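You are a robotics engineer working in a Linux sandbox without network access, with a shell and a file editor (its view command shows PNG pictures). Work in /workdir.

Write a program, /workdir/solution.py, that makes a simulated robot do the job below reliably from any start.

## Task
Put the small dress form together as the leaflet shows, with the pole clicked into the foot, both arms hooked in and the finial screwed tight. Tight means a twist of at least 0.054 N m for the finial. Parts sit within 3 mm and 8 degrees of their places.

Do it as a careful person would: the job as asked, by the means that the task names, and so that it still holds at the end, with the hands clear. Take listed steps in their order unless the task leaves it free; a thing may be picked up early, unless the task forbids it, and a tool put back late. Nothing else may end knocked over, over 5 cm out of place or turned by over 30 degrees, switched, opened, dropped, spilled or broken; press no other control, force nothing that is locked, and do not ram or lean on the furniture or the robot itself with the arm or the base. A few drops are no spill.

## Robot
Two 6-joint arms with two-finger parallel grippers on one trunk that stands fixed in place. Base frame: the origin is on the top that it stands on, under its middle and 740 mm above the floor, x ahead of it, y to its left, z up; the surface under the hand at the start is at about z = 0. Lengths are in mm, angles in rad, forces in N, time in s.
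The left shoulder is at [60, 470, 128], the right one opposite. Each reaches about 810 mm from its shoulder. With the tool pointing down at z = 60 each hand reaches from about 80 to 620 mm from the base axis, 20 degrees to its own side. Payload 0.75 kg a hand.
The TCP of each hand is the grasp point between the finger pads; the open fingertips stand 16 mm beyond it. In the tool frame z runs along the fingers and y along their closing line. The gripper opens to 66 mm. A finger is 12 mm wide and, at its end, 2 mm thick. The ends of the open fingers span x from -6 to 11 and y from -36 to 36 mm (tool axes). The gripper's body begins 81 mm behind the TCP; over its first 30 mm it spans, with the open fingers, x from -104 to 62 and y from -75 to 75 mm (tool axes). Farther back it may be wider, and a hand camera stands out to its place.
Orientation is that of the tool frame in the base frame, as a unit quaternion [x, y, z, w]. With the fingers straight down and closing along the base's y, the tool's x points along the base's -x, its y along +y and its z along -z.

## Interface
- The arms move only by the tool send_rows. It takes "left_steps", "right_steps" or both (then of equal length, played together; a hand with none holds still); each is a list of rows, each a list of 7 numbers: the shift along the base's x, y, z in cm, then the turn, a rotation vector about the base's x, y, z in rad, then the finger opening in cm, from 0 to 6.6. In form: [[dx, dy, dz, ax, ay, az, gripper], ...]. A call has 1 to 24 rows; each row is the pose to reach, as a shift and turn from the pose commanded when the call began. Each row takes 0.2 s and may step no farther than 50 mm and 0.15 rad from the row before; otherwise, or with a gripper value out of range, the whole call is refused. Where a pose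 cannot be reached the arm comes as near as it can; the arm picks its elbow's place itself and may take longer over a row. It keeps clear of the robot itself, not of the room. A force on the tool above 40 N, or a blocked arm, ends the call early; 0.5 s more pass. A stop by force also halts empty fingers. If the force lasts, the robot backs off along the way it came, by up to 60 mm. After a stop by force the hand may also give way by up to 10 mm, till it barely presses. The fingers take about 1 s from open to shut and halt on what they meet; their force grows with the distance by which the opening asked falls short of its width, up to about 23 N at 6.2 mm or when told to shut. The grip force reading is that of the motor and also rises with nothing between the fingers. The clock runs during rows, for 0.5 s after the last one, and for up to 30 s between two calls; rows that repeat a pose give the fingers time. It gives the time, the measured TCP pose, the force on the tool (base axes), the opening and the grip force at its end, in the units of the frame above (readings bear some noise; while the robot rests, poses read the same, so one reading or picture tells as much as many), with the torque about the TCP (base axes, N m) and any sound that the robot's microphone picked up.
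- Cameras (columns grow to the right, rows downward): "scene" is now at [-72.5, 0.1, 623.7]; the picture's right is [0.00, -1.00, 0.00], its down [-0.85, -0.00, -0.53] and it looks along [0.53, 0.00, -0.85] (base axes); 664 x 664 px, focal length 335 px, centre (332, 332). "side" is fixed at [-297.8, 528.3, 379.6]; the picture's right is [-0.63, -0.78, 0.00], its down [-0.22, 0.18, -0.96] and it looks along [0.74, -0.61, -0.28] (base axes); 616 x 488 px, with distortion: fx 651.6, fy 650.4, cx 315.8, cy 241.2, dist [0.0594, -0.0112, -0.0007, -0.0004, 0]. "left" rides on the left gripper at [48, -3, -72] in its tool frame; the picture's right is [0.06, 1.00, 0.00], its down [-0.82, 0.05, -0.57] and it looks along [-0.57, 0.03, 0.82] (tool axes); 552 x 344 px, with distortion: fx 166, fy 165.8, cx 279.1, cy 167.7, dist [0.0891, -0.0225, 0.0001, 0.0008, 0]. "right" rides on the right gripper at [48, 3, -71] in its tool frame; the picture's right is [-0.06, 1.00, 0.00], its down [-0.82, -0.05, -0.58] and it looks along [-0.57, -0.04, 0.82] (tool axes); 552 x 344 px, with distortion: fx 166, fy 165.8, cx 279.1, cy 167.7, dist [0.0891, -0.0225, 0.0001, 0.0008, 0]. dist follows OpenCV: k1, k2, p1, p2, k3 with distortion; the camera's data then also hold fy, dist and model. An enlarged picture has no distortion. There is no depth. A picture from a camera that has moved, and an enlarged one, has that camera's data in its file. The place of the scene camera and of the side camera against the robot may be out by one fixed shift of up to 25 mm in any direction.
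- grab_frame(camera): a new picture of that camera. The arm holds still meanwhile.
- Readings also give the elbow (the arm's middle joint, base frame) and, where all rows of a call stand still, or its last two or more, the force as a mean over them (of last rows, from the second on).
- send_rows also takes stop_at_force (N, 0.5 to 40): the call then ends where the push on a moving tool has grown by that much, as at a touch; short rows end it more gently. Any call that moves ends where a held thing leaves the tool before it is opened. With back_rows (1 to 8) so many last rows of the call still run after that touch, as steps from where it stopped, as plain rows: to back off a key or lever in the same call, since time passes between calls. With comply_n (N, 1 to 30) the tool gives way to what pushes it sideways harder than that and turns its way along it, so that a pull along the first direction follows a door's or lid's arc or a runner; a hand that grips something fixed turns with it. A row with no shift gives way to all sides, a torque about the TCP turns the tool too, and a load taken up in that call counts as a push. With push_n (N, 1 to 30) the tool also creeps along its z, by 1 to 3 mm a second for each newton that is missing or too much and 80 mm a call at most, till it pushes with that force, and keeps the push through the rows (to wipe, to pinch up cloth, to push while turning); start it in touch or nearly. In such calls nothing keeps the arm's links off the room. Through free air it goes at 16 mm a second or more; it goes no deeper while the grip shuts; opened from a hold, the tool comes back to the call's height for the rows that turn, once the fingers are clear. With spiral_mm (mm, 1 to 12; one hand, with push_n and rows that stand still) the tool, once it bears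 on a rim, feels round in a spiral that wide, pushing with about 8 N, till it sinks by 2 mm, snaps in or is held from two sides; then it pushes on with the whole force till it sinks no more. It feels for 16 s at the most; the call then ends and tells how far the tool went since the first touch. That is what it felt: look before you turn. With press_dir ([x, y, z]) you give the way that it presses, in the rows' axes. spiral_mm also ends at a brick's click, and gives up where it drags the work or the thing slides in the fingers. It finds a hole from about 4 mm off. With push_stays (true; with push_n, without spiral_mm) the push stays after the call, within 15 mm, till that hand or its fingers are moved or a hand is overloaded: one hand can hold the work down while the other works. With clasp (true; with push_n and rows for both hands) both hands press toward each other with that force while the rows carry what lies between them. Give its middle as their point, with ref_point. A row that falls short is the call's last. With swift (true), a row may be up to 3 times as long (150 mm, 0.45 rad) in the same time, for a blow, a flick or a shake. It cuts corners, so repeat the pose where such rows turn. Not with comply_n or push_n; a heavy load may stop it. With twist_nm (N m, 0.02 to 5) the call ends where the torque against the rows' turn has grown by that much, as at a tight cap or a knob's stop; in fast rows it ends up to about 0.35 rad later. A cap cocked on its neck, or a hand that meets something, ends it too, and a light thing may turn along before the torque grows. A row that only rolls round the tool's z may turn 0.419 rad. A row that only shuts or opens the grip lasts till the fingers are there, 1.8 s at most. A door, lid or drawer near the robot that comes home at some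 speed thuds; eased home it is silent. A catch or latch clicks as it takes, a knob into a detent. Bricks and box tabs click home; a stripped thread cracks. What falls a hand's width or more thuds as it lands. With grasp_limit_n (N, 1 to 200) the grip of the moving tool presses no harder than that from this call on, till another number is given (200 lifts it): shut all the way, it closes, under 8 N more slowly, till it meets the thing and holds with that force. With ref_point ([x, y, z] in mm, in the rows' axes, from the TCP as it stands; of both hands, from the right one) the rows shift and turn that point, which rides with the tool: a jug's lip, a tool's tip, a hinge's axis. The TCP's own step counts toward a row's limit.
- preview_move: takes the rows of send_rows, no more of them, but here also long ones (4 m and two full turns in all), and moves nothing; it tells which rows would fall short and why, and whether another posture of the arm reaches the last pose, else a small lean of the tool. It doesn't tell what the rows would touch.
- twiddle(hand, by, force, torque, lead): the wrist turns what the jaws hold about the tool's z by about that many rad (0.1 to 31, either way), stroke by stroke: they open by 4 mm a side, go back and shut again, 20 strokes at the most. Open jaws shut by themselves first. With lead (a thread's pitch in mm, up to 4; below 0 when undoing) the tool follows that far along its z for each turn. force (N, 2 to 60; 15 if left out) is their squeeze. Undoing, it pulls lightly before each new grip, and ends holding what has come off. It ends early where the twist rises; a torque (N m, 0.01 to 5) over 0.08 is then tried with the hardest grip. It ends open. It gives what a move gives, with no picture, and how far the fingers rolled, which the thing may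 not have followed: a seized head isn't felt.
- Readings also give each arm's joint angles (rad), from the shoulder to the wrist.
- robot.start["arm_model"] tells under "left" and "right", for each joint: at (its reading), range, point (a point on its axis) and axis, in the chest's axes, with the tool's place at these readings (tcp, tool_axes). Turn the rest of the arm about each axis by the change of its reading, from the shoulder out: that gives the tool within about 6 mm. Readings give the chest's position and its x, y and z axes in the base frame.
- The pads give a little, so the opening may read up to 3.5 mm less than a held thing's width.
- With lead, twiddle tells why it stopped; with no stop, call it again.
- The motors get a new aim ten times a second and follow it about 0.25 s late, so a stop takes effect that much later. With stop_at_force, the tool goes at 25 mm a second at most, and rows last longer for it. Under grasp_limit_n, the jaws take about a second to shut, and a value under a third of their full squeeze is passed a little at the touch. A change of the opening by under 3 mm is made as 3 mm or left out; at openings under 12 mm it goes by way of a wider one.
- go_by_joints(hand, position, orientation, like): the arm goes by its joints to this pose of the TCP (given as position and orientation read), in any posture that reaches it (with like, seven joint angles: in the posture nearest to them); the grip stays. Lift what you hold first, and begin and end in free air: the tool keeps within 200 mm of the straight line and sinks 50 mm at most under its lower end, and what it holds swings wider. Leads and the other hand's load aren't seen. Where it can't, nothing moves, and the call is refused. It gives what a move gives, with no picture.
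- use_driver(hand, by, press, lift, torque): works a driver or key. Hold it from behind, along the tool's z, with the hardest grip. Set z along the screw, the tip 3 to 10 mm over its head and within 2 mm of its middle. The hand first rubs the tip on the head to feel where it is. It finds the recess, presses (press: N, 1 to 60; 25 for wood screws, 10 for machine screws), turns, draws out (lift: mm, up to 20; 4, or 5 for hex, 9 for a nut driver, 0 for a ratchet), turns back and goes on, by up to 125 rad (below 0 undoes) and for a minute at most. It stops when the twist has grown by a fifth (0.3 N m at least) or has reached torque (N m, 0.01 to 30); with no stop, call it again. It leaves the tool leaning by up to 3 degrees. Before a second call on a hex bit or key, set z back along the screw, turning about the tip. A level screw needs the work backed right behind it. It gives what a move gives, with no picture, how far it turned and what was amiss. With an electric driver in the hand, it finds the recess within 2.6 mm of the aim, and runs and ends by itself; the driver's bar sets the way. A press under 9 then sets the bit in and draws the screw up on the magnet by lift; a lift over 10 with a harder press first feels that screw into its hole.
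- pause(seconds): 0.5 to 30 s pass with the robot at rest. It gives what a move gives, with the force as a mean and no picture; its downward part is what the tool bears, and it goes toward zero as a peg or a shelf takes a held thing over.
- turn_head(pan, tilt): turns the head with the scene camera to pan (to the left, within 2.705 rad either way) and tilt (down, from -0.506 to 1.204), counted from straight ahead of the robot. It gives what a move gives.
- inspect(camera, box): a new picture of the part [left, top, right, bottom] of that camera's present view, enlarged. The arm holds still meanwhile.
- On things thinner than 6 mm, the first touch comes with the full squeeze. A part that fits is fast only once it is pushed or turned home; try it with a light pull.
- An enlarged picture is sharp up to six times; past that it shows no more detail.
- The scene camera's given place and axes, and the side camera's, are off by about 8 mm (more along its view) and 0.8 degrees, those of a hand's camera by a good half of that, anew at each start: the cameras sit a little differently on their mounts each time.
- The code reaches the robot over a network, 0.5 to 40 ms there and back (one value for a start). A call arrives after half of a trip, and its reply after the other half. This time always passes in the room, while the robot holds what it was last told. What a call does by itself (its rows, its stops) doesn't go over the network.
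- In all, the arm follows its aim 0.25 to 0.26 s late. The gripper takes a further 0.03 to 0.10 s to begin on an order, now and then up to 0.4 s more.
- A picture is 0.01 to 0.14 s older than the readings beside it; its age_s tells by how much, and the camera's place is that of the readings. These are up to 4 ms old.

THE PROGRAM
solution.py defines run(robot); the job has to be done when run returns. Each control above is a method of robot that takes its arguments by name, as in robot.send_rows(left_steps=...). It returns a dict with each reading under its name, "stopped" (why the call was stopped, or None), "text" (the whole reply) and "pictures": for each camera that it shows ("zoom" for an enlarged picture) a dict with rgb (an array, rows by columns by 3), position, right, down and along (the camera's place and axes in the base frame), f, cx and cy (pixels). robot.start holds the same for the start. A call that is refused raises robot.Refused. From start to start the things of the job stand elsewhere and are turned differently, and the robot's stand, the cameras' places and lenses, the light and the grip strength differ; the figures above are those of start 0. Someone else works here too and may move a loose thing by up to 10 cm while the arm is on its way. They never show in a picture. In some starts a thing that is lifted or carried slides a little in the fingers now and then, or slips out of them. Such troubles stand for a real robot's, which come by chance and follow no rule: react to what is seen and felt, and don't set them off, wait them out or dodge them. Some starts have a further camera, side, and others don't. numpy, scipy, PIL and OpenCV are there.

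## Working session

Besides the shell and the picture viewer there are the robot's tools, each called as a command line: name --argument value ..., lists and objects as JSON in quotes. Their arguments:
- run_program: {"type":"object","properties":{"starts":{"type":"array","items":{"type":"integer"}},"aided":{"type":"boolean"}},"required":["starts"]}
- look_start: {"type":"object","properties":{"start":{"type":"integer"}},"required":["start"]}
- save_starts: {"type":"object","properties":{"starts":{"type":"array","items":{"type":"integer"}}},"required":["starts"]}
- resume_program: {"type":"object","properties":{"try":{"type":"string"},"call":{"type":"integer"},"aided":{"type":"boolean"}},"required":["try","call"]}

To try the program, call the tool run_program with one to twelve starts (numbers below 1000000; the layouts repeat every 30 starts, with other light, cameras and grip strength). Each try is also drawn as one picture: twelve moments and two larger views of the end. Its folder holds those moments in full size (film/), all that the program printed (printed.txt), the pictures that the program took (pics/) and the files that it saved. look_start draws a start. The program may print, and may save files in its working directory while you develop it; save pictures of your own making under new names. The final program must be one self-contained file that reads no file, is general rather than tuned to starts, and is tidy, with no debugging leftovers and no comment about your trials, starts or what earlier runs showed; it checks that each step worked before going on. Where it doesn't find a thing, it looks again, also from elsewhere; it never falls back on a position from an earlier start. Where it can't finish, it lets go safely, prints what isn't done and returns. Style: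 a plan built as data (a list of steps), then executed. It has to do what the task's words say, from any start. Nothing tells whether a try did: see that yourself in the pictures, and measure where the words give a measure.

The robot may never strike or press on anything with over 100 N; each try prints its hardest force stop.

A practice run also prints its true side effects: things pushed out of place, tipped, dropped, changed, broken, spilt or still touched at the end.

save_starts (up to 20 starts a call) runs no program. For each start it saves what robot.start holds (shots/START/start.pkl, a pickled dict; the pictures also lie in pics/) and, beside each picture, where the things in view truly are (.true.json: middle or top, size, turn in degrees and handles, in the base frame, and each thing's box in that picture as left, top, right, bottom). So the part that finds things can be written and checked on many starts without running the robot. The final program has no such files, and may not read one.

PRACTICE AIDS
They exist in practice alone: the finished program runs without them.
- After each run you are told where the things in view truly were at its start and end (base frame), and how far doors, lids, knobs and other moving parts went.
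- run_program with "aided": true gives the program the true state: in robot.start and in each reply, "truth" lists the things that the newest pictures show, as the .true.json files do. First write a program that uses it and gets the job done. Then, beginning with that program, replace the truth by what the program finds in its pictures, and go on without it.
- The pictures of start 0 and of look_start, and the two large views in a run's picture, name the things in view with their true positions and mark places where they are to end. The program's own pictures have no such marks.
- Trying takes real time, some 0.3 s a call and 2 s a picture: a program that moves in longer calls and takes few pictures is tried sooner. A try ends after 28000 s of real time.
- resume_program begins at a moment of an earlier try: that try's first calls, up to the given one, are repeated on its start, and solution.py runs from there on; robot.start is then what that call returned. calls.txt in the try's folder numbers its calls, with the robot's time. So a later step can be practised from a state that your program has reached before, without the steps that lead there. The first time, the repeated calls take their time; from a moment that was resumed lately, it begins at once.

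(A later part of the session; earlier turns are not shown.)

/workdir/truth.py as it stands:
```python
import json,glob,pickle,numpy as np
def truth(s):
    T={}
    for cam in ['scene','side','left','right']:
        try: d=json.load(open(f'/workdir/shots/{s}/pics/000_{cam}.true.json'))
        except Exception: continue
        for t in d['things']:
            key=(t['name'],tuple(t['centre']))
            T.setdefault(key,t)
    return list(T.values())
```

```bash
        self.rig.jaws(arm, opening_for(arm.opening) if arm.grip == 0 else arm.grip)
        self.rig.glide(arm, backed(arm.tool(), STANDOFF), 5)

    def sink(self, arm, place, goal, step, lag, steer=0.0):
        """Lowers the load in steps to a height over a pose, or till it lags too far; gives the height it has then.

        Steer is the share of the sideways error that each step makes up for.
        """
        height = reached = arm.load.place[2, 3] - place[2, 3]
        bias = np.zeros(6)
        while reached > goal and reached - height < lag:
            height = max(height - step, min(height - 3, goal - 5))
            aim = nudge(place, bias + np.r_[height * EZ, 0, 0, 0]) @ inv(arm.held)
            stopped = self.rig.glide(arm, aim, 4, learn=False)
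            miss = gap(place, arm.load.place)
            bias, reached = bias + steer * miss * (1, 1, 0, 1, 1, 1), -miss[2]
            if stopped:
                break
        log("sink", round(height), -miss / spread(1, 1) if "miss" in locals() else "", arm.force)  # DEV
        return reached

    def ease(self, arm):
        """Takes the pressure off the load."""
        self.rig.drive(arm, [arm.joints], learn=False)

    def put_down(self, leg):
        arm, place, part = leg.arm, leg.stop.place, leg.arm.load
        self.go(arm, arm.readings_for(shifted(place, 35 * EZ) @ inv(arm.held)))
        self.regard(arm)
        self.rig.settle(arm, shifted(place, 15 * EZ) @ inv(arm.held), 1.5, 3)
        self.sink(arm, place, 0.5, 6, 7)
        self.ease(arm)
        self.let_go(arm)
        self.spot(arm, part, True)

    def fetch(self, part, goals):
        """Gets a part into a hand in a way that suits one of the goals; gives the last leg."""
        for _ in range(5):
            legs = Planner(self.bench, part, goals).legs()
            log("plan", part.name, [(l.arm.side, l.stop.kind, int(l.width), (l.stop.place @ l.grip)[:3, 2].round(2).tolist()) for l in legs])  # DEV
            for leg in legs:
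                if leg.arm.load is not part:
                    if not self.rig.other(leg.arm).load:
                        self.park(self.rig.other(leg.arm))
                    self.take(part, leg)
                if leg.stop.kind == "lying":
                    self.put_down(leg)
                elif leg.slipped():
                    break
                elif leg.stop.kind == "air":
                    self.go(leg.arm, leg.arm.readings_for(leg.stop.place @ inv(leg.arm.held)))
                else:
                    return leg
        raise Trouble(f"the {part.name} could not be brought into a good grip")

    def withdraw(self, arm):
        """After a mishap, takes a hand out from among things: straight up with a load, else back along its fingers."""
        part = arm.load
        if part and self.rig.jaws(arm, 0) < 2:
            part.place = part = arm.load = None
        if part:
            others = [other for other in self.bench.placed() if other is not part]
            rise = next(h for h in range(0, 500, 10) if not any(part.touches(other, h * EZ) for other in others))
            self.rig.glide(arm, shifted(arm.tool(), (rise + 12) * EZ), 4)
        elif arm.grip == 0 or self.space(arm).clearance(arm.joints)[0] < 10:
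            self.let_go(arm)

    def recover(self):
        for arm in sorted(self.arms, key=lambda arm: arm.load is not None):
            if travel(arm.joints, self.homes[arm]) > 0.1:
                self.withdraw(arm)
                self.park(arm)
EOF
python - <<'EOF'
def sub(f,a,b):
    s=open(f).read(); assert s.count(a)==1,(f,a,s.count(a)); open(f,'w').write(s.replace(a,b))
sub('src/k_plan.py','''        self.arm, self.grip, self.width, self.stop = arm, grip, width, stop
''','''        self.arm, self.grip, self.width, self.stop = arm, grip, width, stop

    def slipped(self):
        """Whether the part sits in the fingers much otherwise than was planned."""
        miss = gap(inv(self.arm.held), self.grip)
        return norm(miss[:3]) > 5 or norm(miss[3:]) > 8 * DEG
''')
sub('src/e_parts.py','''    def doubt(self, shift''','''    def touches(self, other, shift):
        """Whether the part, shifted so, comes within a few mm of another."""
        mine = shifted(self.place, shift)
        pairs = ((self.hulls(mine), apply(other.place, other.skin)), (other.hulls(), apply(mine, self.skin)))
        return any(hull.distance(points).min() < 5 for hulls, points in pairs for hull in hulls)

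    def doubt(self, shift''')
EOF
cat > src/m_build.py <<'EOF'
# ---------------------------------------------------------------- putting the form together

SOCKET_FLOOR = 15.4
STACK = ("stem", "hip", "waist", "chest", "shoulder", "neck", "plate", "finial")
THREAD_START, THREAD_END, THREAD_PITCH = 7.5, 1.2, 1.0
TIGHT = 0.085


class Joint:
    """How a part goes onto its base, straight down to one of some seats (poses in the frame of the base).

    Its nose meets the base when it is mouth mm over the seat; from narrows on it fits closely.
    """

    def __init__(self, base, seats, mouth, narrows=None, nose=(0, 0, 0)):
        self.base, self.mouth, self.narrows, self.nose = base, mouth, narrows or mouth, np.array(nose)
        self.seats = [inv(base.place) @ seat for seat in seats]

    def places(self):
        return [self.base.place @ seat for seat in self.seats]


class Builder(Worker):
    """The steps of the leaflet."""

    def level(self, key):
        """The height at which a part of the stack stands."""
        below = sum(self.parts[k].height for k in STACK[:STACK.index(key)])
        return self.parts["foot"].place[2, 3] + SOCKET_TOP + below

    def joint(self, key):
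        part, foot, pole, shoulder = (self.parts[k] for k in (key, "foot", "pole", "shoulder"))
        if key == "pole":
            seats = [foot.place @ pose((SOCKET_FLOOR + 0.6) * EZ) @ turn for turn in part.turns()]
            return Joint(foot, seats, SOCKET_TOP - SOCKET_FLOOR - 0.6)
        if key in STACK:
            height = self.level(key) + THREAD_START * (key == "finial")
            seat = upright((*pole.centre()[:2], height), np.pi / 2 + wrap(yaw_of(foot.place), np.pi / 2))
            mouth = pole.place[2, 3] + POLE_LENGTH - height
            return Joint(pole, [seat @ turn for turn in part.turns()], mouth, (mouth - STUD_LENGTH) * (key != "finial"))
        seats = [shoulder.place @ turn @ pose((-ARM_HOLE, 0, shoulder.height)) for turn in shoulder.turns()]
        hooked = [p.place for p in self.bench.placed() if p.fitted and p.name == part.name]
        seats = [seat for seat in seats if all(norm(gap(seat, place)[:3]) > 20 for place in hooked)]
        return Joint(shoulder, seats, PEG_LENGTH, nose=-PEG_LENGTH * EZ)

    def line_up(self, arm, joint, seat, height, wide):
        """Brings the load to a height over its seat."""
        for round_ in range(4):
            tip = apply(shifted(joint.base.place @ seat, height * EZ), joint.nose)
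            self.regard(arm, joint.base, tip + box((-32, 32), (-32, 32), (-30, 45)).corners, wide and not round_)
            place = shifted(joint.base.place @ seat, height * EZ)
            miss = apply(place, joint.nose) - apply(arm.load.place, joint.nose)
            if norm(miss * (1, 1, 0.2)) < 1.0 and norm(gap(place, arm.load.place)[3:]) < 1.2 * DEG:
                break
            aim = shifted(place, EZ * (4 if wide and norm(miss[:2]) > 3 else 0))
            left = self.rig.settle(arm, aim @ inv(arm.held), 0.6, 6, apply(arm.held, joint.nose), (1, 1, 0.15))
            log("line up", round_, miss, left)  # DEV

    def join(self, leg, joint):
        """Lowers the load to its seat; where it meets a rim, it is lifted and lined up again."""
        arm, base, random = leg.arm, joint.base, np.random.default_rng(len(leg.arm.load.tried))
        seat = inv(base.place) @ leg.stop.place
        self.go(arm, arm.readings_for(shifted(leg.stop.place, (joint.mouth + 16) * EZ) @ inv(arm.held)))
        hover, entered = joint.mouth + 6, max(joint.narrows - 4, joint.narrows / 2)
        for attempt in range(8):
            self.line_up(arm, joint, seat, hover, hover > joint.mouth)
            if leg.slipped() and hover > joint.mouth:
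                raise Trouble(f"the {arm.load.name} has slid in the fingers")
            aside = np.r_[random.normal(0, 0.1 * attempt, 2), 0]
            height = self.sink(arm, shifted(base.place @ seat, aside), entered - 1, 3, 11, 0.3)
            if height < entered:
                for _ in range(3):
                    if height > 3:
                        self.ease(arm)
                        height = self.sink(arm, base.place @ seat, 2, 12 if height < 30 else 20, 13)
                self.ease(arm)
                self.regard(arm, wide=False)
                height = gap(arm.load.place, base.place @ seat)[2]
                if height < min(7, entered):
                    return base.place @ seat
            hover = (joint.narrows if height < joint.mouth - 6 else joint.mouth) + 6
            self.ease(arm)
            self.rig.glide(arm, shifted(arm.tool(), (hover + 1 - height) * EZ), 4)
        arm.load.tried.append(leg.grip)
        raise Trouble(f"the {arm.load.name} does not go in")

    def sits(self, part, seat, arm=None):
        """Looks, with the head and perhaps a hand, whether a part sits at a seat, and if so notes it there."""
        points = apply(seat, part.skin)
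        points = np.vstack([points - 10, points + 10])
        views, slack = self.views(arm, points) if arm else ([self.rig.scene_view(points)], 0.3)
        blockers = self.bench.blockers(part)
        fit = fit_shapes([(part.shape, seat, spread([1, 1, 2], [1.5, 1.5, 3]))], views, blockers, slack=slack)[0]
        miss = gap(fit.place, seat)
        log("sits", part.name, round(fit.share, 2), miss / spread(1, 1))  # DEV
        show(views, [(part, fit)], blockers)  # DEV
        if fit.share > 0.45 and norm(miss[:3]) < 2.8 and norm(miss[3:]) < 7.5 * DEG:
            part.place, part.fitted = upright((*fit.place[:2, 3], seat[2, 3]), yaw_of(fit.place)), True
        return part.fitted

    def bring(self, key):
        """Brings a part to its seat; gives the arm that holds it there, and the seat."""
        part = self.parts[key]
        self.review()
        self.look_for(self.parts["foot"])
        self.parts["foot"].fitted = True
        joint = self.joint(key)
        if part.place is None and any(self.sits(part, place) for place in joint.places()[:2]):
            return None, part.place
        self.look_for(part)
        leg = self.fetch(part, [Stop(place, joint.mouth + 12, "goal") for place in joint.places()])
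        return leg.arm, self.join(leg, joint)

    def fit(self, key):
        """Puts a part on the form and lets it go."""
        arm, seat = self.bring(key)
        if arm:
            self.let_go(arm)
            if not self.sits(self.parts[key], seat, arm):
                self.parts[key].place = None
                raise Trouble(f"the {self.parts[key].name} does not sit right")

    def hook(self, key):
        """Hooks in a padded arm: the one beyond the foot first, since it can reach one side only."""
        loose = [k for k, part in self.parts.items() if part.name == "padded arm" and not part.fitted]
        rank = {k: (self.holder(self.parts[k]) is not None, self.parts[k].place is not None and
                    self.parts[k].centre()[0] > 0) for k in loose}
        self.fit(max(loose, key=rank.get))

    def click(self, key):
        """Sets the pole into the foot and pushes it home."""
        pole, rig = self.parts[key], self.rig
        rig.heard = ""
        arm, seat = self.bring(key)
        for force in (8, 11, 14, 17, 20, 25, 30):
            if "snap" not in rig.heard:
                rig.press(arm, force, comply_n=2)
        rig.anchor(arm)
        self.let_go(arm)
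        if "snap" not in rig.heard:
            raise Trouble("the pole did not click")
        if not self.sits(pole, shifted(seat, -0.6 * EZ), arm):
            raise Trouble("the pole does not sit right")

    def stroke(self, arm, tools, squeeze, stops=1):
        """Turns the hand through some poses and back; gives the mean torque that it read at its stops on the way."""
        rig, joints, readings = self.rig, arm.readings_for(tools), []
        rig.settle(arm, tools[0], 1.0, 4)
        if squeeze and not 22 < rig.jaws(arm, 0, grasp_limit_n=squeeze) < 30:
            raise Trouble("the fingers did not get the finial")
        for piece in np.array_split(joints[1:], stops):
            stopped = rig.drive(arm, piece, learn=False)
            readings.append(arm.twist)
            if stopped:
                break
        rig.jaws(arm, opening_for(27))
        rig.drive(arm, joints[travel(joints, arm.joints).argmin()::-1])
        return np.mean(readings)

    def tighten(self, key):
        """Screws the finial down in strokes about its axis, with a light grip that slips when it is home.

        The twist is what the torque reads more in a firm stroke than in one with open fingers.
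        """
        self.review()
        finial = self.parts[key]
        arm = min(self.arms, key=lambda arm: norm(apply(arm.base(), arm.shoulder) - finial.centre()))
        outward = finial.centre() - apply(arm.base(), arm.shoulder)
        azimuths = np.arctan2(outward[1], outward[0]) + np.linspace(45, -45, 19) * DEG
        grips = np.array([aimed(13 * EZ, azimuth, 30 * DEG) @ pose((-3.5, 0, -9)) for azimuth in azimuths])
        finial.place = pose(finial.place[:3, 3])
        self.reach_for(arm, finial, grips[0], 27)
        squeezes = [13, 13, 13, 16, 19, 23]
        for _ in range(16):
            ends = []
            for run in (grips, grips[::-1]):
                self.rig.drive(arm, arm.readings_for(pose(finial.place[:3, 3]) @ run))
                ends.append(self.spot(arm, finial, run is grips)[:3, 3])
            tools = np.array([pose(centre) for centre in np.linspace(ends[1], ends[0], len(grips))]) @ grips
            left = finial.place[2, 3] - self.level(key) - THREAD_END
            log("finial left", left)  # DEV
            for _ in range(int(np.clip(4 * left / THREAD_PITCH + 2, 3, 8))):
                self.stroke(arm, tools, 7)
            if left < 1.2:
                twist = np.mean([self.stroke(arm, tools[:9], squeezes[0], 8) - self.stroke(arm, tools[:9], 0, 8)
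                                 for _ in range(2)])
                log("twist", squeezes[0], twist)  # DEV
                squeezes = squeezes[1:] or squeezes
                if twist > TIGHT:
                    return self.let_go(arm)
        raise Trouble("the finial does not get tight")

    def inspect(self):
        """With the hands clear, looks whether all parts are still on the form."""
        self.review()
        for part in self.bench.strays([part for key, part in self.parts.items() if key != "pole"]):
            log("NOT SEEN", part.name)  # DEV

    def stand_down(self):
        """Lays down what the hands hold and takes them out of the way."""
        for arm in self.arms:
            if arm.load:
                planner = Planner(self.bench, arm.load, [])
                options = planner.ranked([(stop,) for stop in planner.free_stops()], planner.holding)
                if options:
                    self.put_down(planner.leg(options[0]))
        self.park(*self.arms)
EOF
cat > src/n_run.py <<'EOF'
# ---------------------------------------------------------------- the plan

ATTEMPTS = 6
PLAN = [
    ("find the board", Builder.clear_view),
    ("find the parts", Builder.find_parts),
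    ("measure the left arm", Builder.calibrate, "left"),
    ("measure the right arm", Builder.calibrate, "right"),
    ("click the pole into the foot", Builder.click, "pole"),
    ("slide on the stem", Builder.fit, "stem"),
    ("slide on the hip block", Builder.fit, "hip"),
    ("slide on the waist block", Builder.fit, "waist"),
    ("slide on the chest block", Builder.fit, "chest"),
    ("slide on the shoulder block", Builder.fit, "shoulder"),
    ("hook in the first arm", Builder.hook, "first arm"),
    ("hook in the second arm", Builder.hook, "second arm"),
    ("slide on the neck block", Builder.fit, "neck"),
    ("slide on the neck plate", Builder.fit, "plate"),
    ("set the finial on the pole", Builder.fit, "finial"),
    ("screw the finial tight", Builder.tighten, "finial"),
    ("check the form", Builder.inspect),
]


def succeeds(builder, title, action, *arguments):
    try:
        action(builder, *arguments)
    except (Trouble, builder.rig.robot.Refused) as trouble:
        print(f"{title}: {trouble}")
        return False
    return True


def carry_out(builder, step):
    for _ in range(ATTEMPTS):
        if succeeds(builder, *step):
            return True
        trouble_hook(builder, step)  # DEV
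        succeeds(builder, "get clear", Builder.recover)
    return False


def run(robot):
    builder = Builder(robot)
    for number, step in enumerate(PLAN):
        if not carry_out(builder, step):
            succeeds(builder, "let go", Builder.stand_down)
            print("Not done:", "; ".join(title for title, *_ in PLAN[number:]))
            return
    print("The dress form is together.")
EOF
cat > full.py <<'EOF'
exec(open('/workdir/lib.py').read()); exec(open('/workdir/devc.py').read()); DUMP.append(1)
import traceback
FROM=None; UPTO=99
def brief(robot,foot):
    return [(t['name'][:8],(np.array(t['centre'])-foot).astype(int).tolist(),t['tilt'],int(t['yaw'])) for t in robot.truth.values()]
def trouble_hook(w,step):
    log('TROUBLE in',step[0],'call',w.rig.robot.n); log(brief(w.rig.robot,w.foot0)); save_state(w,'t%d'%w.rig.robot.n)
def run(robot):
    first=0
    if FROM: robot,w=resume(robot,FROM[0]); first=FROM[1]; w.foot0=w.__dict__.get('foot0',np.zeros(3))
    else:
        robot=Recorder(robot); w=Builder(robot); w.foot0=foot_of(robot) if 'truth' in robot.start else np.zeros(3)
    for n,step in list(enumerate(PLAN))[first:UPTO]:
        log('=====',n,step[0],'call',robot.n,'cpu',round(time.process_time()-T0),'real',round(time.time()-T1))
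        try: ok=carry_out(w,step)
        except Exception: traceback.print_exc(file=sys.stdout); return
        if n==1 and 'truth' in robot.start: log('CHECK',check(w.bench,robot.start['truth'],w.foot0))
        if not ok: log('GAVE UP',step[0]); succeeds(w,'let go',Builder.stand_down); return
        if n>=3: save_state(w,'p%d'%(n+1))
    log('DONE',robot.n,round(time.time()-T1)); print('.'*3000)
EOF
python - <<'EOF'
def sub(f,a,b):
    s=open(f).read(); assert s.count(a)==1,(f,a,s.count(a)); open(f,'w').write(s.replace(a,b))
sub('lib.py','T0=time.process_time()','T0=time.process_time(); T1=time.time()')
sub('rec.py',"s.f=open('rec.pkl','wb'); s.last=robot.start","s.f=open('rec.pkl','wb'); s.last=robot.start; s.truth={}")
sub('rec.py',"s.f.flush(); s.last=r; return r\n        return call\ndef load","""s.f.flush(); s.last=r
            for t in r.get('truth',[]):
                if 'leaflet' not in t['name']: s.truth[t['name'],sum(u['name']==t['name'] and u['centre']<t['centre'] for u in r['truth'])]=t
            return r
        return call
def load""")
sub('devc.py',"places={k:(p.place,p.fitted) for k,p in w.parts.items()}","foot0=getattr(w,'foot0',None),places={k:(p.place,p.fitted) for k,p in w.parts.items()}")
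sub('devc.py',",colour=w.bench.board_colour","")
sub('devc.py'," w.bench.board_colour=st['colour'];"," w.foot0=st.get('foot0',np.array((380,-40,0)));")
EOF
sed -i "s/; print('.'\*3000)//" full.py; cp full.py solution.py; python -c "
exec(open('/workdir/lib.py').read()); print(len(kit()))"
```

```text
12
```

```bash
cd /workdir && python - <<'EOF'
from truth import truth
for s in range(30):
    T=truth(s); f=[t for t in T if 'foot' in t['name']][0]['centre']; n=[t['centre'][:2] for t in T if 'neck block' in t['name']]
    print(s,f[:2],n,end=' | ')
EOF
```

```text
0 [380.0, -40.0] [[147.0, -103.0]] | 1 [380.0, -40.0] [[147.0, 59.0]] | 2 [380.0, -40.0] [[118.0, -9.0]] | 3 [230.0, 10.0] [[85.0, 126.0]] | 4 [380.0, -40.0] [[119.0, 51.0]] | 5 [330.0, 10.0] [[52.0, 114.0]] | 6 [380.0, -40.0] [[103.0, -2.0]] | 7 [380.0, 60.0] [[224.0, 229.0]] | 8 [230.0, 10.0] [[-14.0, 100.0]] | 9 [380.0, 60.0] [[248.0, 192.0]] | 10 [230.0, 10.0] [[7.0, 121.0]] | 11 [280.0, 10.0] [[142.0, 109.0]] | 12 [330.0, 10.0] [[154.0, 203.0]] | 13 [230.0, 10.0] [[-24.0, 219.0]] | 14 [380.0, -40.0] [[152.0, 31.0]] | 15 [230.0, 10.0] [[120.0, 135.0]] | 16 [280.0, 10.0] [[130.0, 148.0]] | 17 [230.0, 10.0] [[65.0, 196.0]] | 18 [280.0, 10.0] [[168.0, 228.0]] | 19 [380.0, -40.0] [[229.0, 152.0]] | 20 [330.0, -40.0] [[165.0, 121.0]] | 21 [280.0, 10.0] [[120.0, 183.0]] | 22 [230.0, 10.0] [[73.0, 190.0]] | 23 [230.0, 10.0] [[-33.0, 108.0]] | 24 [230.0, 10.0] [[-45.0, -97.0]] | 25 [230.0, 10.0] [[51.0, 152.0]] | 26 [230.0, 10.0] [[85.0, 139.0]] | 27 [230.0, 10.0] [[87.0, 167.0]] | 28 [230.0, 10.0] [[76.0, 177.0]] | 29 [230.0, 10.0] [[54.0, 132.0]] | 
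```

run_program --starts '[1,2,3]' --aided true

```text
start 1: the program ran to its end; ended at 2856 s after 1476 calls; force stops 0; side effects: none; picture: runs/029_start1/film.png
truly, at the start (base frame, mm): wooden stem middle [270.0, -188.0, 24.0], turned 33.0 degrees; hip block middle [284.0, 227.0, 28.0], turned 135.0 degrees; waist block middle [446.0, -238.0, 23.0], turned 169.0 degrees; chest block middle [326.0, -289.0, 26.0], turned 31.0 degrees; shoulder block middle [401.0, 274.0, 23.0], turned 47.0 degrees; neck block middle [147.0, 59.0, 11.0], turned 163.0 degrees; neck plate middle [390.0, 95.0, 14.0], turned -105.0 degrees; padded arm middle [280.0, -42.0, 17.0], turned 0.0 degrees; padded arm middle [466.0, -38.0, 17.0], turned -180.0 degrees; square pole middle [485.0, 95.0, 123.0], turned -90.0 degrees; finial middle [438.0, 135.0, 22.0], turned -141.0 degrees; dress form foot middle [380.0, -40.0, 32.0], turned -90.0 degrees; brown project board middle [470.0, -40.0, 19.0], turned -90.0 degrees; leaflet middle [634.0, -40.0, 142.0], turned -90.0 degrees
truly, at the end (base frame, mm): wooden stem middle [382.0, -37.0, 69.0], turned 176.0 degrees; hip block middle [382.0, -37.0, 103.0], turned -94.0 degrees; waist block middle [382.0, -37.0, 136.0], turned -93.0 degrees; chest block middle [382.0, -38.0, 166.0], turned 87.0 degrees; shoulder block middle [382.0, -37.0, 197.0], turned -92.0 degrees; neck block middle [382.0, -37.0, 221.0], turned 86.0 degrees; neck plate middle [382.0, -37.0, 237.0], turned 176.0 degrees; padded arm middle [384.0, 4.0, 163.0], turned 88.0 degrees; padded arm middle [380.0, -78.0, 163.0], turned -92.0 degrees; square pole middle [382.0, -37.0, 138.0], turned 176.0 degrees; finial middle [382.0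, -37.0, 255.0], turned -127.0 degrees
, -0.3, 0.0, 0.1, 1.9, -0.1] [0.8, -0.8, 0.1]
[f113]finial left 1.42
spot finial 0.9 [-0.2, 0.7, -0.0, -0.3, -1.4, -0.5] [0.1, -0.4, 0.2]
[f114]spot finial 0.68 [0.3, -0.2, 0.0, 0.5, 1.8, 0.0] [0.7, -0.6, 0.1]
[f115]finial left 1.4
spot finial 0.86 [-0.1, 0.6, 0.0, -0.2, -2.3, -1.7] [-0.1, -0.1, 0.0]
[f116]spot finial 0.67 [0.3, -0.2, -0.0, 0.2, 2.3, 0.1] [0.8, -0.5, -0.6]
[f117]finial left 1.41
spot finial 0.91 [-0.4, 0.2, -0.0, -0.7, -2.1, 1.3] [0.1, -0.4, 0.3]
[f118]spot finial 0.63 [0.3, -0.1, -0.0, 0.3, 2.0, 0.1] [0.7, -0.2, -0.4]
[f119]finial left 1.35
spot finial 0.88 [-0.1, 0.4, 0.1, -0.4, -2.4, -0.4] [0.0, -0.6, 0.3]
[f120]spot finial 0.7 [0.3, -0.3, 0.0, 0.5, 1.7, 0.1] [0.8, -0.8, 0.3]
[f121]finial left 1.42
spot finial 0.88 [-0.4, 0.2, -0.1, -0.6, -1.6, 0.5] [0.2, -0.2, 0.3]
[f122]spot finial 0.63 [0.4, -0.2, -0.0, 0.4, 1.7, 0.0] [1.0, -0.4, -0.1]
[f123]finial left 1.31
spot finial 0.9 [-0.2, 0.3, 0.0, -0.4, -2.2, 0.4] [-0.1, -0.5, 0.1]
[f124]spot finial 0.6 [0.4, -0.2, -0.0, 0.2, 1.4, 0.0] [0.9, -0.5, -0.3]
[f125]finial left 1.31
spot finial 0.87 [-0.4, 0.4, -0.0, -0.4, -1.1, -0.3] [0.0, -0.1, 0.3]
[f126]spot finial 0.58 [0.3, -0.2, 0.0, 0.4, 1.6, 0.0] [0.8, -0.4, 0.3]
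[f127]finial left 1.29
screw the finial tight: the finial does not get tight
TROUBLE in screw the finial tight call 1343
[('wooden s', [2, 2, 69], 0, 177), ('hip bloc', [2, 2, 103], 0, -94), ('waist bl', [2, 2, 136], 0, -93), ('chest bl', [2, 2, 166], 0, 87), ('shoulder', [2, 3, 197], 0, -92), ('neck blo', [2, 2, 221], 0, 86), ('neck pla', [2, 3, 237], 0, 177), ('padded a', [0, -38, 163], 3, -92), ('padded a', [4, 44, 163], 3, 88), ('square p', [2, 3, 138], 0, 177), ('finial', [2, 3, 255], 0, -127), ('dress fo', [2, 3, 32], 0, -93), ('brown pr', [91, 0, 19], 0, -90)]
STATE t1343 call 1343
spot finial 0.86 [-2.0, -0.5, 0.7, -3.3, -0.9, -4.3] [1.7, -0.9, 0.1]
[f128]spot finial 0.7 [0.5, -0.1, -0.0, 0.3, 0.7, 0.4] [1.2, -0.2, -1.0]
[f129]spot finial 0.81 [-0.6, 0.9, -0.6, 2.7, 0.2, -1.5] [0.7, 0.0, -0.3]
[f130]spot finial 0.81 [0.4, -0.0, -0.0, 0.6, 0.2, -0.0] [1.1, -0.0, -0.6]
[f131]finial left 1.34
spot finial 0.94 [0.4, 0.3, -0.2, 0.1, -2.6, -0.2] [0.5, -0.3, -0.2]
[f132]spot finial 0.86 [0.3, -0.2, 0.0, 0.3, 0.5, -0.1] [0.7, -0.5, 0.2]
[f133]finial left 1.13
twist 13 0.13
STATE p16 call 1469
===== 16 check the form call 1469 cpu 91 real 3301
NOT SEEN padded arm
NOT SEEN padded arm
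NOT SEEN shoulder block
NOT SEEN neck block
NOT SEEN neck plate
STATE p17 call 1476
DONE 1476 3307

start 2: the program ran to its end; ended at 488 s after 228 calls; force stops 2, the hardest at 40 N; side effects: form pole is still touched; picture: runs/029_start2/film.png
truly, at the start (base frame, mm): wooden stem middle [260.0, -171.0, 24.0], turned 175.0 degrees; hip block middle [316.0, 217.0, 28.0], turned -172.0 degrees; waist block middle [460.0, -206.0, 23.0], turned 63.0 degrees; chest block middle [399.0, -341.0, 26.0], turned 87.0 degrees; shoulder block middle [426.0, 246.0, 23.0], turned -131.0 degrees; neck block middle [118.0, -9.0, 11.0], turned 126.0 degrees; neck plate middle [499.0, 141.0, 14.0], turned 164.0 degrees; padded arm middle [280.0, -42.0, 17.0], turned 0.0 degrees; padded arm middle [466.0, -38.0, 17.0], turned -180.0 degrees; square pole middle [485.0, 95.0, 123.0], turned -90.0 degrees; finial middle [468.0, -319.0, 22.0], turned -131.0 degrees; dress form foot middle [380.0, -40.0, 32.0], turned -90.0 degrees; brown project board middle [470.0, -40.0, 19.0], turned -90.0 degrees; leaflet middle [634.0, -40.0, 142.0], turned -90.0 degrees
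truly, at the end (base frame, mm): wooden stem middle [188.0, -260.0, 24.0], turned -172.0 degrees; hip block middle [159.0, 131.0, 28.0], turned -159.0 degrees; waist block middle [391.0, -251.0, 23.0], turned 75.0 degrees; chest block middle [361.0, -396.0, 26.0], turned 100.0 degrees; shoulder block middle [260.0, 183.0, 23.0], turned -119.0 degrees; neck block middle [68.0, -28.0, 11.0], turned 71.0 degrees; neck plate middle [354.0, 97.0, 14.0], turned 176.0 degrees; padded arm middle [180.0, -130.0, 17.0], turned 12.0 degrees; padded arm middle [360.0, -85.0, 17.0], turned -167.0 degrees; square pole middle [231.0, 399.0, 340.0], turned -86.0 degrees; finial middle [423.0, -359.0, 22.0], turned -118.0 degrees; dress form foot middle [276.0, -106.0, 32.0], turned -77.0 degrees
 ('padded a', [-20, -45, 17], 88, -167), ('square p', [-95, -54, 143], 11, -176), ('finial', [44, -319, 22], 0, -118), ('dress fo', [-103, -66, 32], 0, -77), ('brown pr', [-16, -47, 19], 0, -77)]
STATE t165 call 165
plan pole [('left', 'goal', 7, [0.17, -0.75, -0.64])]
regard pole 0.34 [-0.6, -5.0, -4.7, -0.8, 3.0, 0.1] [0.2, -1.2, -0.1]
regard foot 0.94 [-0.0, -0.0, -0.0, -0.0, -0.1, 0.7] [0.2, -1.2, -0.1]
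[f6]click the pole into the foot: the pole is not in the hand as it was
TROUBLE in click the pole into the foot call 179
[('wooden s', [-192, -220, 24], 0, -172), ('hip bloc', [-221, 171, 28], 0, -159), ('waist bl', [11, -211, 23], 0, 75), ('chest bl', [-19, -356, 26], 0, 100), ('shoulder', [-120, 223, 23], 0, -119), ('neck blo', [-312, 12, 11], 0, 71), ('neck pla', [-26, 136, 14], 0, 176), ('padded a', [-200, -90, 17], 88, 12), ('padded a', [-20, -45, 17], 88, -167), ('square p', [-96, -55, 143], 7, -174), ('finial', [44, -319, 22], 0, -118), ('dress fo', [-103, -66, 32], 0, -77), ('brown pr', [-16, -47, 19], 0, -77)]
STATE t179 call 179
plan pole [('left', 'goal', 6, [0.17, -0.75, -0.64])]
regard pole 0.45 [2.5, 11.0, 1.0, 7.7, 1.0, -0.5] [-0.3, -0.2, 0.6]
regard foot 0.96 [-0.2, -0.1, -0.0, -0.1, 0.0, 0.9] [-0.3, -0.2, 0.6]
[f7]line up 0 [-2.4, -10.9, -11.6] 1.26
regard pole 0.71 [-3.6, 16.5, 2.1, 9.2, 0.8, 0.1] [-0.4, -0.2, 0.9]
regard foot 0.99 [-0.0, 0.0, -0.0, -0.0, -0.0, -1.1] [-0.4, -0.2, 0.9]
[f8]line up 1 [2.6, -16.0, -9.9] 1.19
regard pole 0.8 [-4.4, 14.6, 10.4, 13.9, 3.2, -0.0] [1.0, -1.2, -0.4]
regard foot 0.97 [0.0, 0.2, -0.0, -0.1, -0.0, 0.1] [1.0, -1.2, -0.4]
[f9]line up 2 [3.4, -13.9, -16.8] 3.1
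regard pole 0.77 [-1.7, 15.4, 5.5, 15.1, 3.1, 0.2] [0.5, -2.1, -0.5]
regard foot 0.96 [-0.0, -0.1, -0.0, 0.1, -0.0, 0.5] [0.5, -2.1, -0.5]
[f10]line up 3 [2.6, -12.8, -18.1] 2.29
click the pole into the foot: the pole has slid in the fingers
TROUBLE in click the pole into the foot call 223
[('wooden s', [-192, -220, 24], 0, -172), ('hip bloc', [-221, 171, 28], 0, -159), ('waist bl', [11, -211, 23], 0, 75), ('chest bl', [-19, -356, 26], 0, 100), ('shoulder', [-120, 223, 23], 0, -119), ('neck blo', [-312, 12, 11], 0, 71), ('neck pla', [-26, 137, 14], 0, 176), ('padded a', [-200, -90, 17], 88, 12), ('padded a', [-20, -45, 17], 88, -167), ('square p', [-105, -65, 136], 13, -171), ('finial', [43, -319, 22], 0, -118), ('dress fo', [-104, -66, 32], 0, -77), ('brown pr', [-16, -46, 19], 0, -77)]
STATE t223 call 223
GAVE UP click the pole into the foot

start 3: the program ran to its end; ended at 1131 s after 613 calls; force stops 0; side effects: none; picture: runs/029_start3/film.png
truly, at the start (base frame, mm): wooden stem middle [120.0, -115.0, 24.0], turned -90.0 degrees; hip block middle [181.0, 298.0, 28.0], turned 41.0 degrees; waist block middle [351.0, -264.0, 23.0], turned -14.0 degrees; chest block middle [138.0, -248.0, 26.0], turned 148.0 degrees; shoulder block middle [276.0, 252.0, 23.0], turned 88.0 degrees; neck block middle [85.0, 126.0, 20.0], turned 29.0 degrees; neck plate middle [266.0, 115.0, 14.0], turned 5.0 degrees; padded arm middle [130.0, 8.0, 17.0], turned 0.0 degrees; padded arm middle [316.0, 12.0, 17.0], turned -180.0 degrees; square pole middle [331.0, 145.0, 123.0], turned -90.0 degrees; finial middle [226.0, -204.0, 22.0], turned 70.0 degrees; leaflet middle [484.0, 10.0, 142.0], turned -90.0 degrees; brown project board middle [320.0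, 10.0, 19.0], turned -90.0 degrees; dress form foot middle [230.0, 10.0, 32.0], turned -90.0 degrees
truly, at the end (base frame, mm): wooden stem middle [229.0, 10.0, 69.0], turned 0.0 degrees; hip block middle [230.0, 10.0, 103.0], turned -90.0 degrees; waist block middle [229.0, 11.0, 136.0], turned 90.0 degrees; chest block middle [230.0, 11.0, 166.0], turned 90.0 degrees; shoulder block middle [275.0, 253.0, 23.0], turned 89.0 degrees; neck block middle [84.0, 126.0, 20.0], turned 29.0 degrees; neck plate middle [265.0, 116.0, 14.0], turned 5.0 degrees; padded arm middle [130.0, 8.0, 17.0], turned 0.0 degrees; padded arm middle [315.0, 13.0, 17.0], turned -180.0 degrees; square pole middle [229.0, 10.0, 138.0], turned -180.0 degrees; finial middle [226.0, -204.0, 22.0], turned 70.0 degrees
, -10.8] [-1.4, 1.5, -2.1]
[f43]slide on the chest block: the chest block is not where it was
TROUBLE in slide on the chest block call 515
[('wooden s', [-1, 0, 69], 0, 0), ('hip bloc', [0, 0, 103], 0, -90), ('waist bl', [-1, 1, 136], 0, 90), ('chest bl', [0, 1, 166], 0, 90), ('shoulder', [45, 243, 23], 0, 89), ('neck blo', [-146, 116, 20], 0, 29), ('neck pla', [35, 106, 14], 0, 5), ('padded a', [-100, -2, 17], 88, 0), ('padded a', [85, 3, 17], 88, -180), ('square p', [-1, 0, 138], 0, -180), ('finial', [-4, -214, 22], 0, 70), ('dress fo', [-1, 0, 32], 0, -90), ('brown pr', [89, 1, 19], 0, -90)]
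STATE t515 call 515
STRAY chest block
sits chest block 0.79 [-1.8, 0.3, 4.3, -0.4, -2.5, -0.4]
[f44]sits chest block 0.79 [-1.8, 0.3, 4.3, -0.4, -2.5, -0.4]
[f45]found 3 chest block 0.56 [70.9, -69.7, 29.2] 8.17
plan chest block [('right', 'goal', 56, [-0.0, 0.5, -0.87])]
spot chest block 0.1 [2.2, 3.0, -0.7, 4.1, -3.4, -0.8] [-1.4, 0.1, -2.3]
[f46]slide on the chest block: the chest block is not where it was
TROUBLE in slide on the chest block call 562
[('wooden s', [-1, 0, 69], 0, 0), ('hip bloc', [0, 0, 103], 0, -90), ('waist bl', [-1, 1, 136], 0, 90), ('chest bl', [0, 1, 166], 0, 90), ('shoulder', [45, 243, 23], 0, 89), ('neck blo', [-146, 116, 20], 0, 29), ('neck pla', [35, 106, 14], 0, 5), ('padded a', [-100, -2, 17], 88, 0), ('padded a', [85, 3, 17], 88, -180), ('square p', [-1, 0, 138], 0, -180), ('finial', [-4, -214, 22], 0, 70), ('dress fo', [-1, 0, 32], 0, -90), ('brown pr', [89, 1, 19], 0, -90)]
STATE t562 call 562
STRAY chest block
sits chest block 0.79 [-1.8, 0.3, 4.3, -0.4, -2.5, -0.4]
[f47]sits chest block 0.79 [-1.8, 0.3, 4.3, -0.4, -2.5, -0.4]
[f48]found 3 chest block 0.58 [66.7, -70.9, 39.5] 154.15
plan chest block [('right', 'lying', 56, [0.64, -0.0, -0.77])]
spot chest block 0.13 [1.0, 1.9, -1.5, 0.6, 2.2, -5.7] [1.5, 1.1, -2.0]
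[f49]slide on the chest block: the chest block is not where it was
TROUBLE in slide on the chest block call 611
[('wooden s', [-1, 0, 69], 0, 0), ('hip bloc', [0, 0, 103], 0, -90), ('waist bl', [-1, 1, 136], 0, 90), ('chest bl', [0, 1, 166], 0, 90), ('shoulder', [45, 243, 23], 0, 89), ('neck blo', [-146, 116, 20], 0, 29), ('neck pla', [35, 106, 14], 0, 5), ('padded a', [-100, -2, 17], 88, 0), ('padded a', [85, 3, 17], 88, -180), ('square p', [-1, 0, 138], 0, -180), ('finial', [-4, -214, 22], 0, 70), ('dress fo', [-1, 0, 32], 0, -90), ('brown pr', [89, 1, 19], 0, -90)]
STATE t611 call 611
GAVE UP slide on the chest block
```

```bash
cd /workdir; for s in 1 2 3; do grep -a "=====\|DONE\|GAVE" runs/029_start$s/printed.txt; ls -l --time-style=full-iso runs/029_start$s/solution.py runs/029_start$s/printed.txt runs/029_start$s/fit001.jpg| cut -c30-; done; cut -c1-200 runs/029_start2/printed.txt | head -60
```

```text
===== 0 find the board call 0 cpu 1 real 1
===== 1 find the parts call 10 cpu 2 real 14
===== 2 measure the left arm call 24 cpu 46 real 90
===== 3 measure the right arm call 49 cpu 48 real 134
===== 4 click the pole into the foot call 73 cpu 49 real 168
===== 5 slide on the stem call 125 cpu 51 real 243
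===== 6 slide on the hip block call 184 cpu 53 real 318
===== 7 slide on the waist block call 248 cpu 55 real 405
===== 8 slide on the chest block call 293 cpu 57 real 461
===== 9 slide on the shoulder block call 343 cpu 59 real 522
===== 10 hook in the first arm call 388 cpu 61 real 582
===== 11 hook in the second arm call 467 cpu 67 real 683
===== 12 slide on the neck block call 558 cpu 75 real 805
===== 13 slide on the neck plate call 606 cpu 77 real 853
===== 14 set the finial on the pole call 649 cpu 79 real 900
===== 15 screw the finial tight call 709 cpu 83 real 958
===== 16 check the form call 1469 cpu 91 real 3301
DONE 1476 3307
7 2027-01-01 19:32:02.152335495 +0000 runs/029_start1/fit001.jpg
6 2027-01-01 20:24:12.381104987 +0000 runs/029_start1/printed.txt
5 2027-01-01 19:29:04.314157785 +0000 runs/029_start1/solution.py
===== 0 find the board call 0 cpu 1 real 1
===== 1 find the parts call 11 cpu 2 real 15
===== 2 measure the left arm call 28 cpu 59 real 111
===== 3 measure the right arm call 52 cpu 60 real 149
===== 4 click the pole into the foot call 78 cpu 62 real 186
GAVE UP click the pole into the foot
0 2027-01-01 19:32:18.940333312 +0000 runs/029_start2/fit001.jpg
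2 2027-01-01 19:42:03.480360858 +0000 runs/029_start2/printed.txt
5 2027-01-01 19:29:04.150116698 +0000 runs/029_start2/solution.py
===== 0 find the board call 0 cpu 1 real 1
===== 1 find the parts call 11 cpu 2 real 15
===== 2 measure the left arm call 30 cpu 43 real 92
===== 3 measure the right arm call 55 cpu 44 real 135
===== 4 click the pole into the foot call 79 cpu 45 real 170
===== 5 slide on the stem call 127 cpu 47 real 247
===== 6 slide on the hip block call 178 cpu 49 real 329
===== 7 slide on the waist block call 231 cpu 51 real 412
===== 8 slide on the chest block call 278 cpu 53 real 468
GAVE UP slide on the chest block
6 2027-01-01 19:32:02.524081211 +0000 runs/029_start3/fit001.jpg
3 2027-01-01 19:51:18.048384249 +0000 runs/029_start3/printed.txt
5 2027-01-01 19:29:03.706260280 +0000 runs/029_start3/solution.py
===== 0 find the board call 0 cpu 1 real 1
===== 1 find the parts call 11 cpu 2 real 15
pole in holder 0.81
found 0 foot 0.9 [0.5, -0.0, 31.1] 0.15
found 1 waist block 0.94 [79.7, -165.8, 22.9] 0.21
found 1 hip block 0.92 [-64.4, 256.6, 28.5] 0.11
found 1 neck plate 0.99 [119.2, 180.9, 13.4] 0.1
found 1 padded arm 0.92 [-100.0, -2.0, 18.1] 87.89
found 1 shoulder block 0.91 [46.0, 285.9, 22.7] 0.07
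found 1 neck block 0.95 [-262.1, 31.3, 11.0] 0.36
found 1 padded arm 0.91 [84.9, 2.2, 18.5] 88.56
found 1 wooden stem 0.9 [-119.9, -131.0, 24.0] 0.21
found 1 finial 0.96 [88.2, -278.8, 21.6] 0.15
found 3 chest block 0.68 [18.6, -300.4, 26.5] 2.95
CHECK ['pole [-0.6  0.4  0. ] yaw 8 tilt 1/0', 'second arm [-1.1  0.2  1.5] yaw 0 tilt 89/88']
===== 2 measure the left arm call 28 cpu 59 real 111
calibrated left 7 7 [-0.2, 0.3, -0.4, 0.0, -0.6, -3.2]
===== 3 measure the right arm call 52 cpu 60 real 149
calibrated right 7 7 [0.1, 0.2, -0.0, -0.3, 0.3, 2.2]
STATE p4 call 78
===== 4 click the pole into the foot call 78 cpu 62 real 186
plan pole [('left', 'goal', 9, [-0.01, -0.82, -0.57])]
spot pole 0.78 [0.8, -0.6, -0.2, -0.0, -0.1, 0.6] [2.4, 0.6, 1.7]
[f1]spot pole 0.89 [0.6, 0.4, 0.0, -0.1, 0.6, -0.1] [1.5, 1.1, 0.0]
[f2]take pole opening 8.0 9.0
regard pole 0.68 [3.8, -3.2, 0.1, -0.7, -5.2, -0.0] [-1.4, 4.4, 1.4]
[f3]STOPPED left stopped in row 17 (left hand): the arm was blocked; the commanded pose is now the measured one [-0.3, -2.8, -4.1] None
click the pole into the foot: the left arm was stopped on its way: stopped in row 17 (left hand): the arm was blocked; the commanded pose is now the measured one
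TROUBLE in click the pole into the foot call 103
[('wooden s', [-186, -254, 24], 0, -172), ('hip bloc', [-213, 137, 28], 0, -160), ('waist bl', [17, -246, 23], 0, 75), ('chest bl', [-14, -391, 26], 0, 99), ('shoulder', [-112, 189, 23], 0, -119), ('n
STATE t103 call 103
STOPPED left stopped in row 3 (left hand): the force on the tool passed its limit at 40 N (the readings are from after the stop); the commanded pose is now the measured one [-6.2, 11.7, -1.3] None
get clear: the left arm was stopped on its way: stopped in row 3 (left hand): the force on the tool passed its limit at 40 N (the readings are from after the stop); the commanded pose is now the measu
STOPPED left stopped in row 3 (left hand): the force on the tool passed its limit at 40 N (the readings are from after the stop); the commanded pose is now the measured one [-10.3, 18.5, -2.5] None
click the pole into the foot: the left arm was stopped on its way: stopped in row 3 (left hand): the force on the tool passed its limit at 40 N (the readings are from after the stop); the commanded po
TROUBLE in click the pole into the foot call 109
[('wooden s', [-189, -226, 24], 0, -172), ('hip bloc', [-215, 165, 28], 0, -160), ('waist bl', [14, -218, 23], 0, 75), ('chest bl', [-17, -363, 26], 0, 99), ('shoulder', [-114, 217, 23], 0, -119), ('n
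STATE t109 call 109
STRAY foot
STRAY padded arm
STRAY padded arm
STRAY finial
STRAY wooden stem
STRAY hip block
STRAY waist block
STRAY chest block
STRAY shoulder block
STRAY neck block
STRAY neck plate
found 0 foot 0.91 [-103.2, -66.2, 31.3] 0.15
found 1 shoulder block 0.96 [-119.8, 223.0, 22.6] 0.0
found 1 waist block 0.93 [10.4, -210.5, 23.0] 0.34
found 1 neck plate 0.98 [-25.9, 136.3, 13.5] 0.26
found 1 neck block 1.0 [-311.6, 12.2, 11.2] 0.41
found 1 padded arm 0.91 [-199.2, -90.4, 15.1] 86.78
found 1 wooden stem 0.91 [-188.2, -224.0, 15.4] 0.32
found 1 finial 0.97 [43.5, -319.0, 21.6] 0.17
found 1 chest block 0.87 [-215.1, 173.9, 16.0] 0.37
found 1 padded arm 0.79 [-20.8, -45.2, 18.5] 87.95
plan pole [('left', 'goal', 8, [0.17, -0.75, -0.64])]
```

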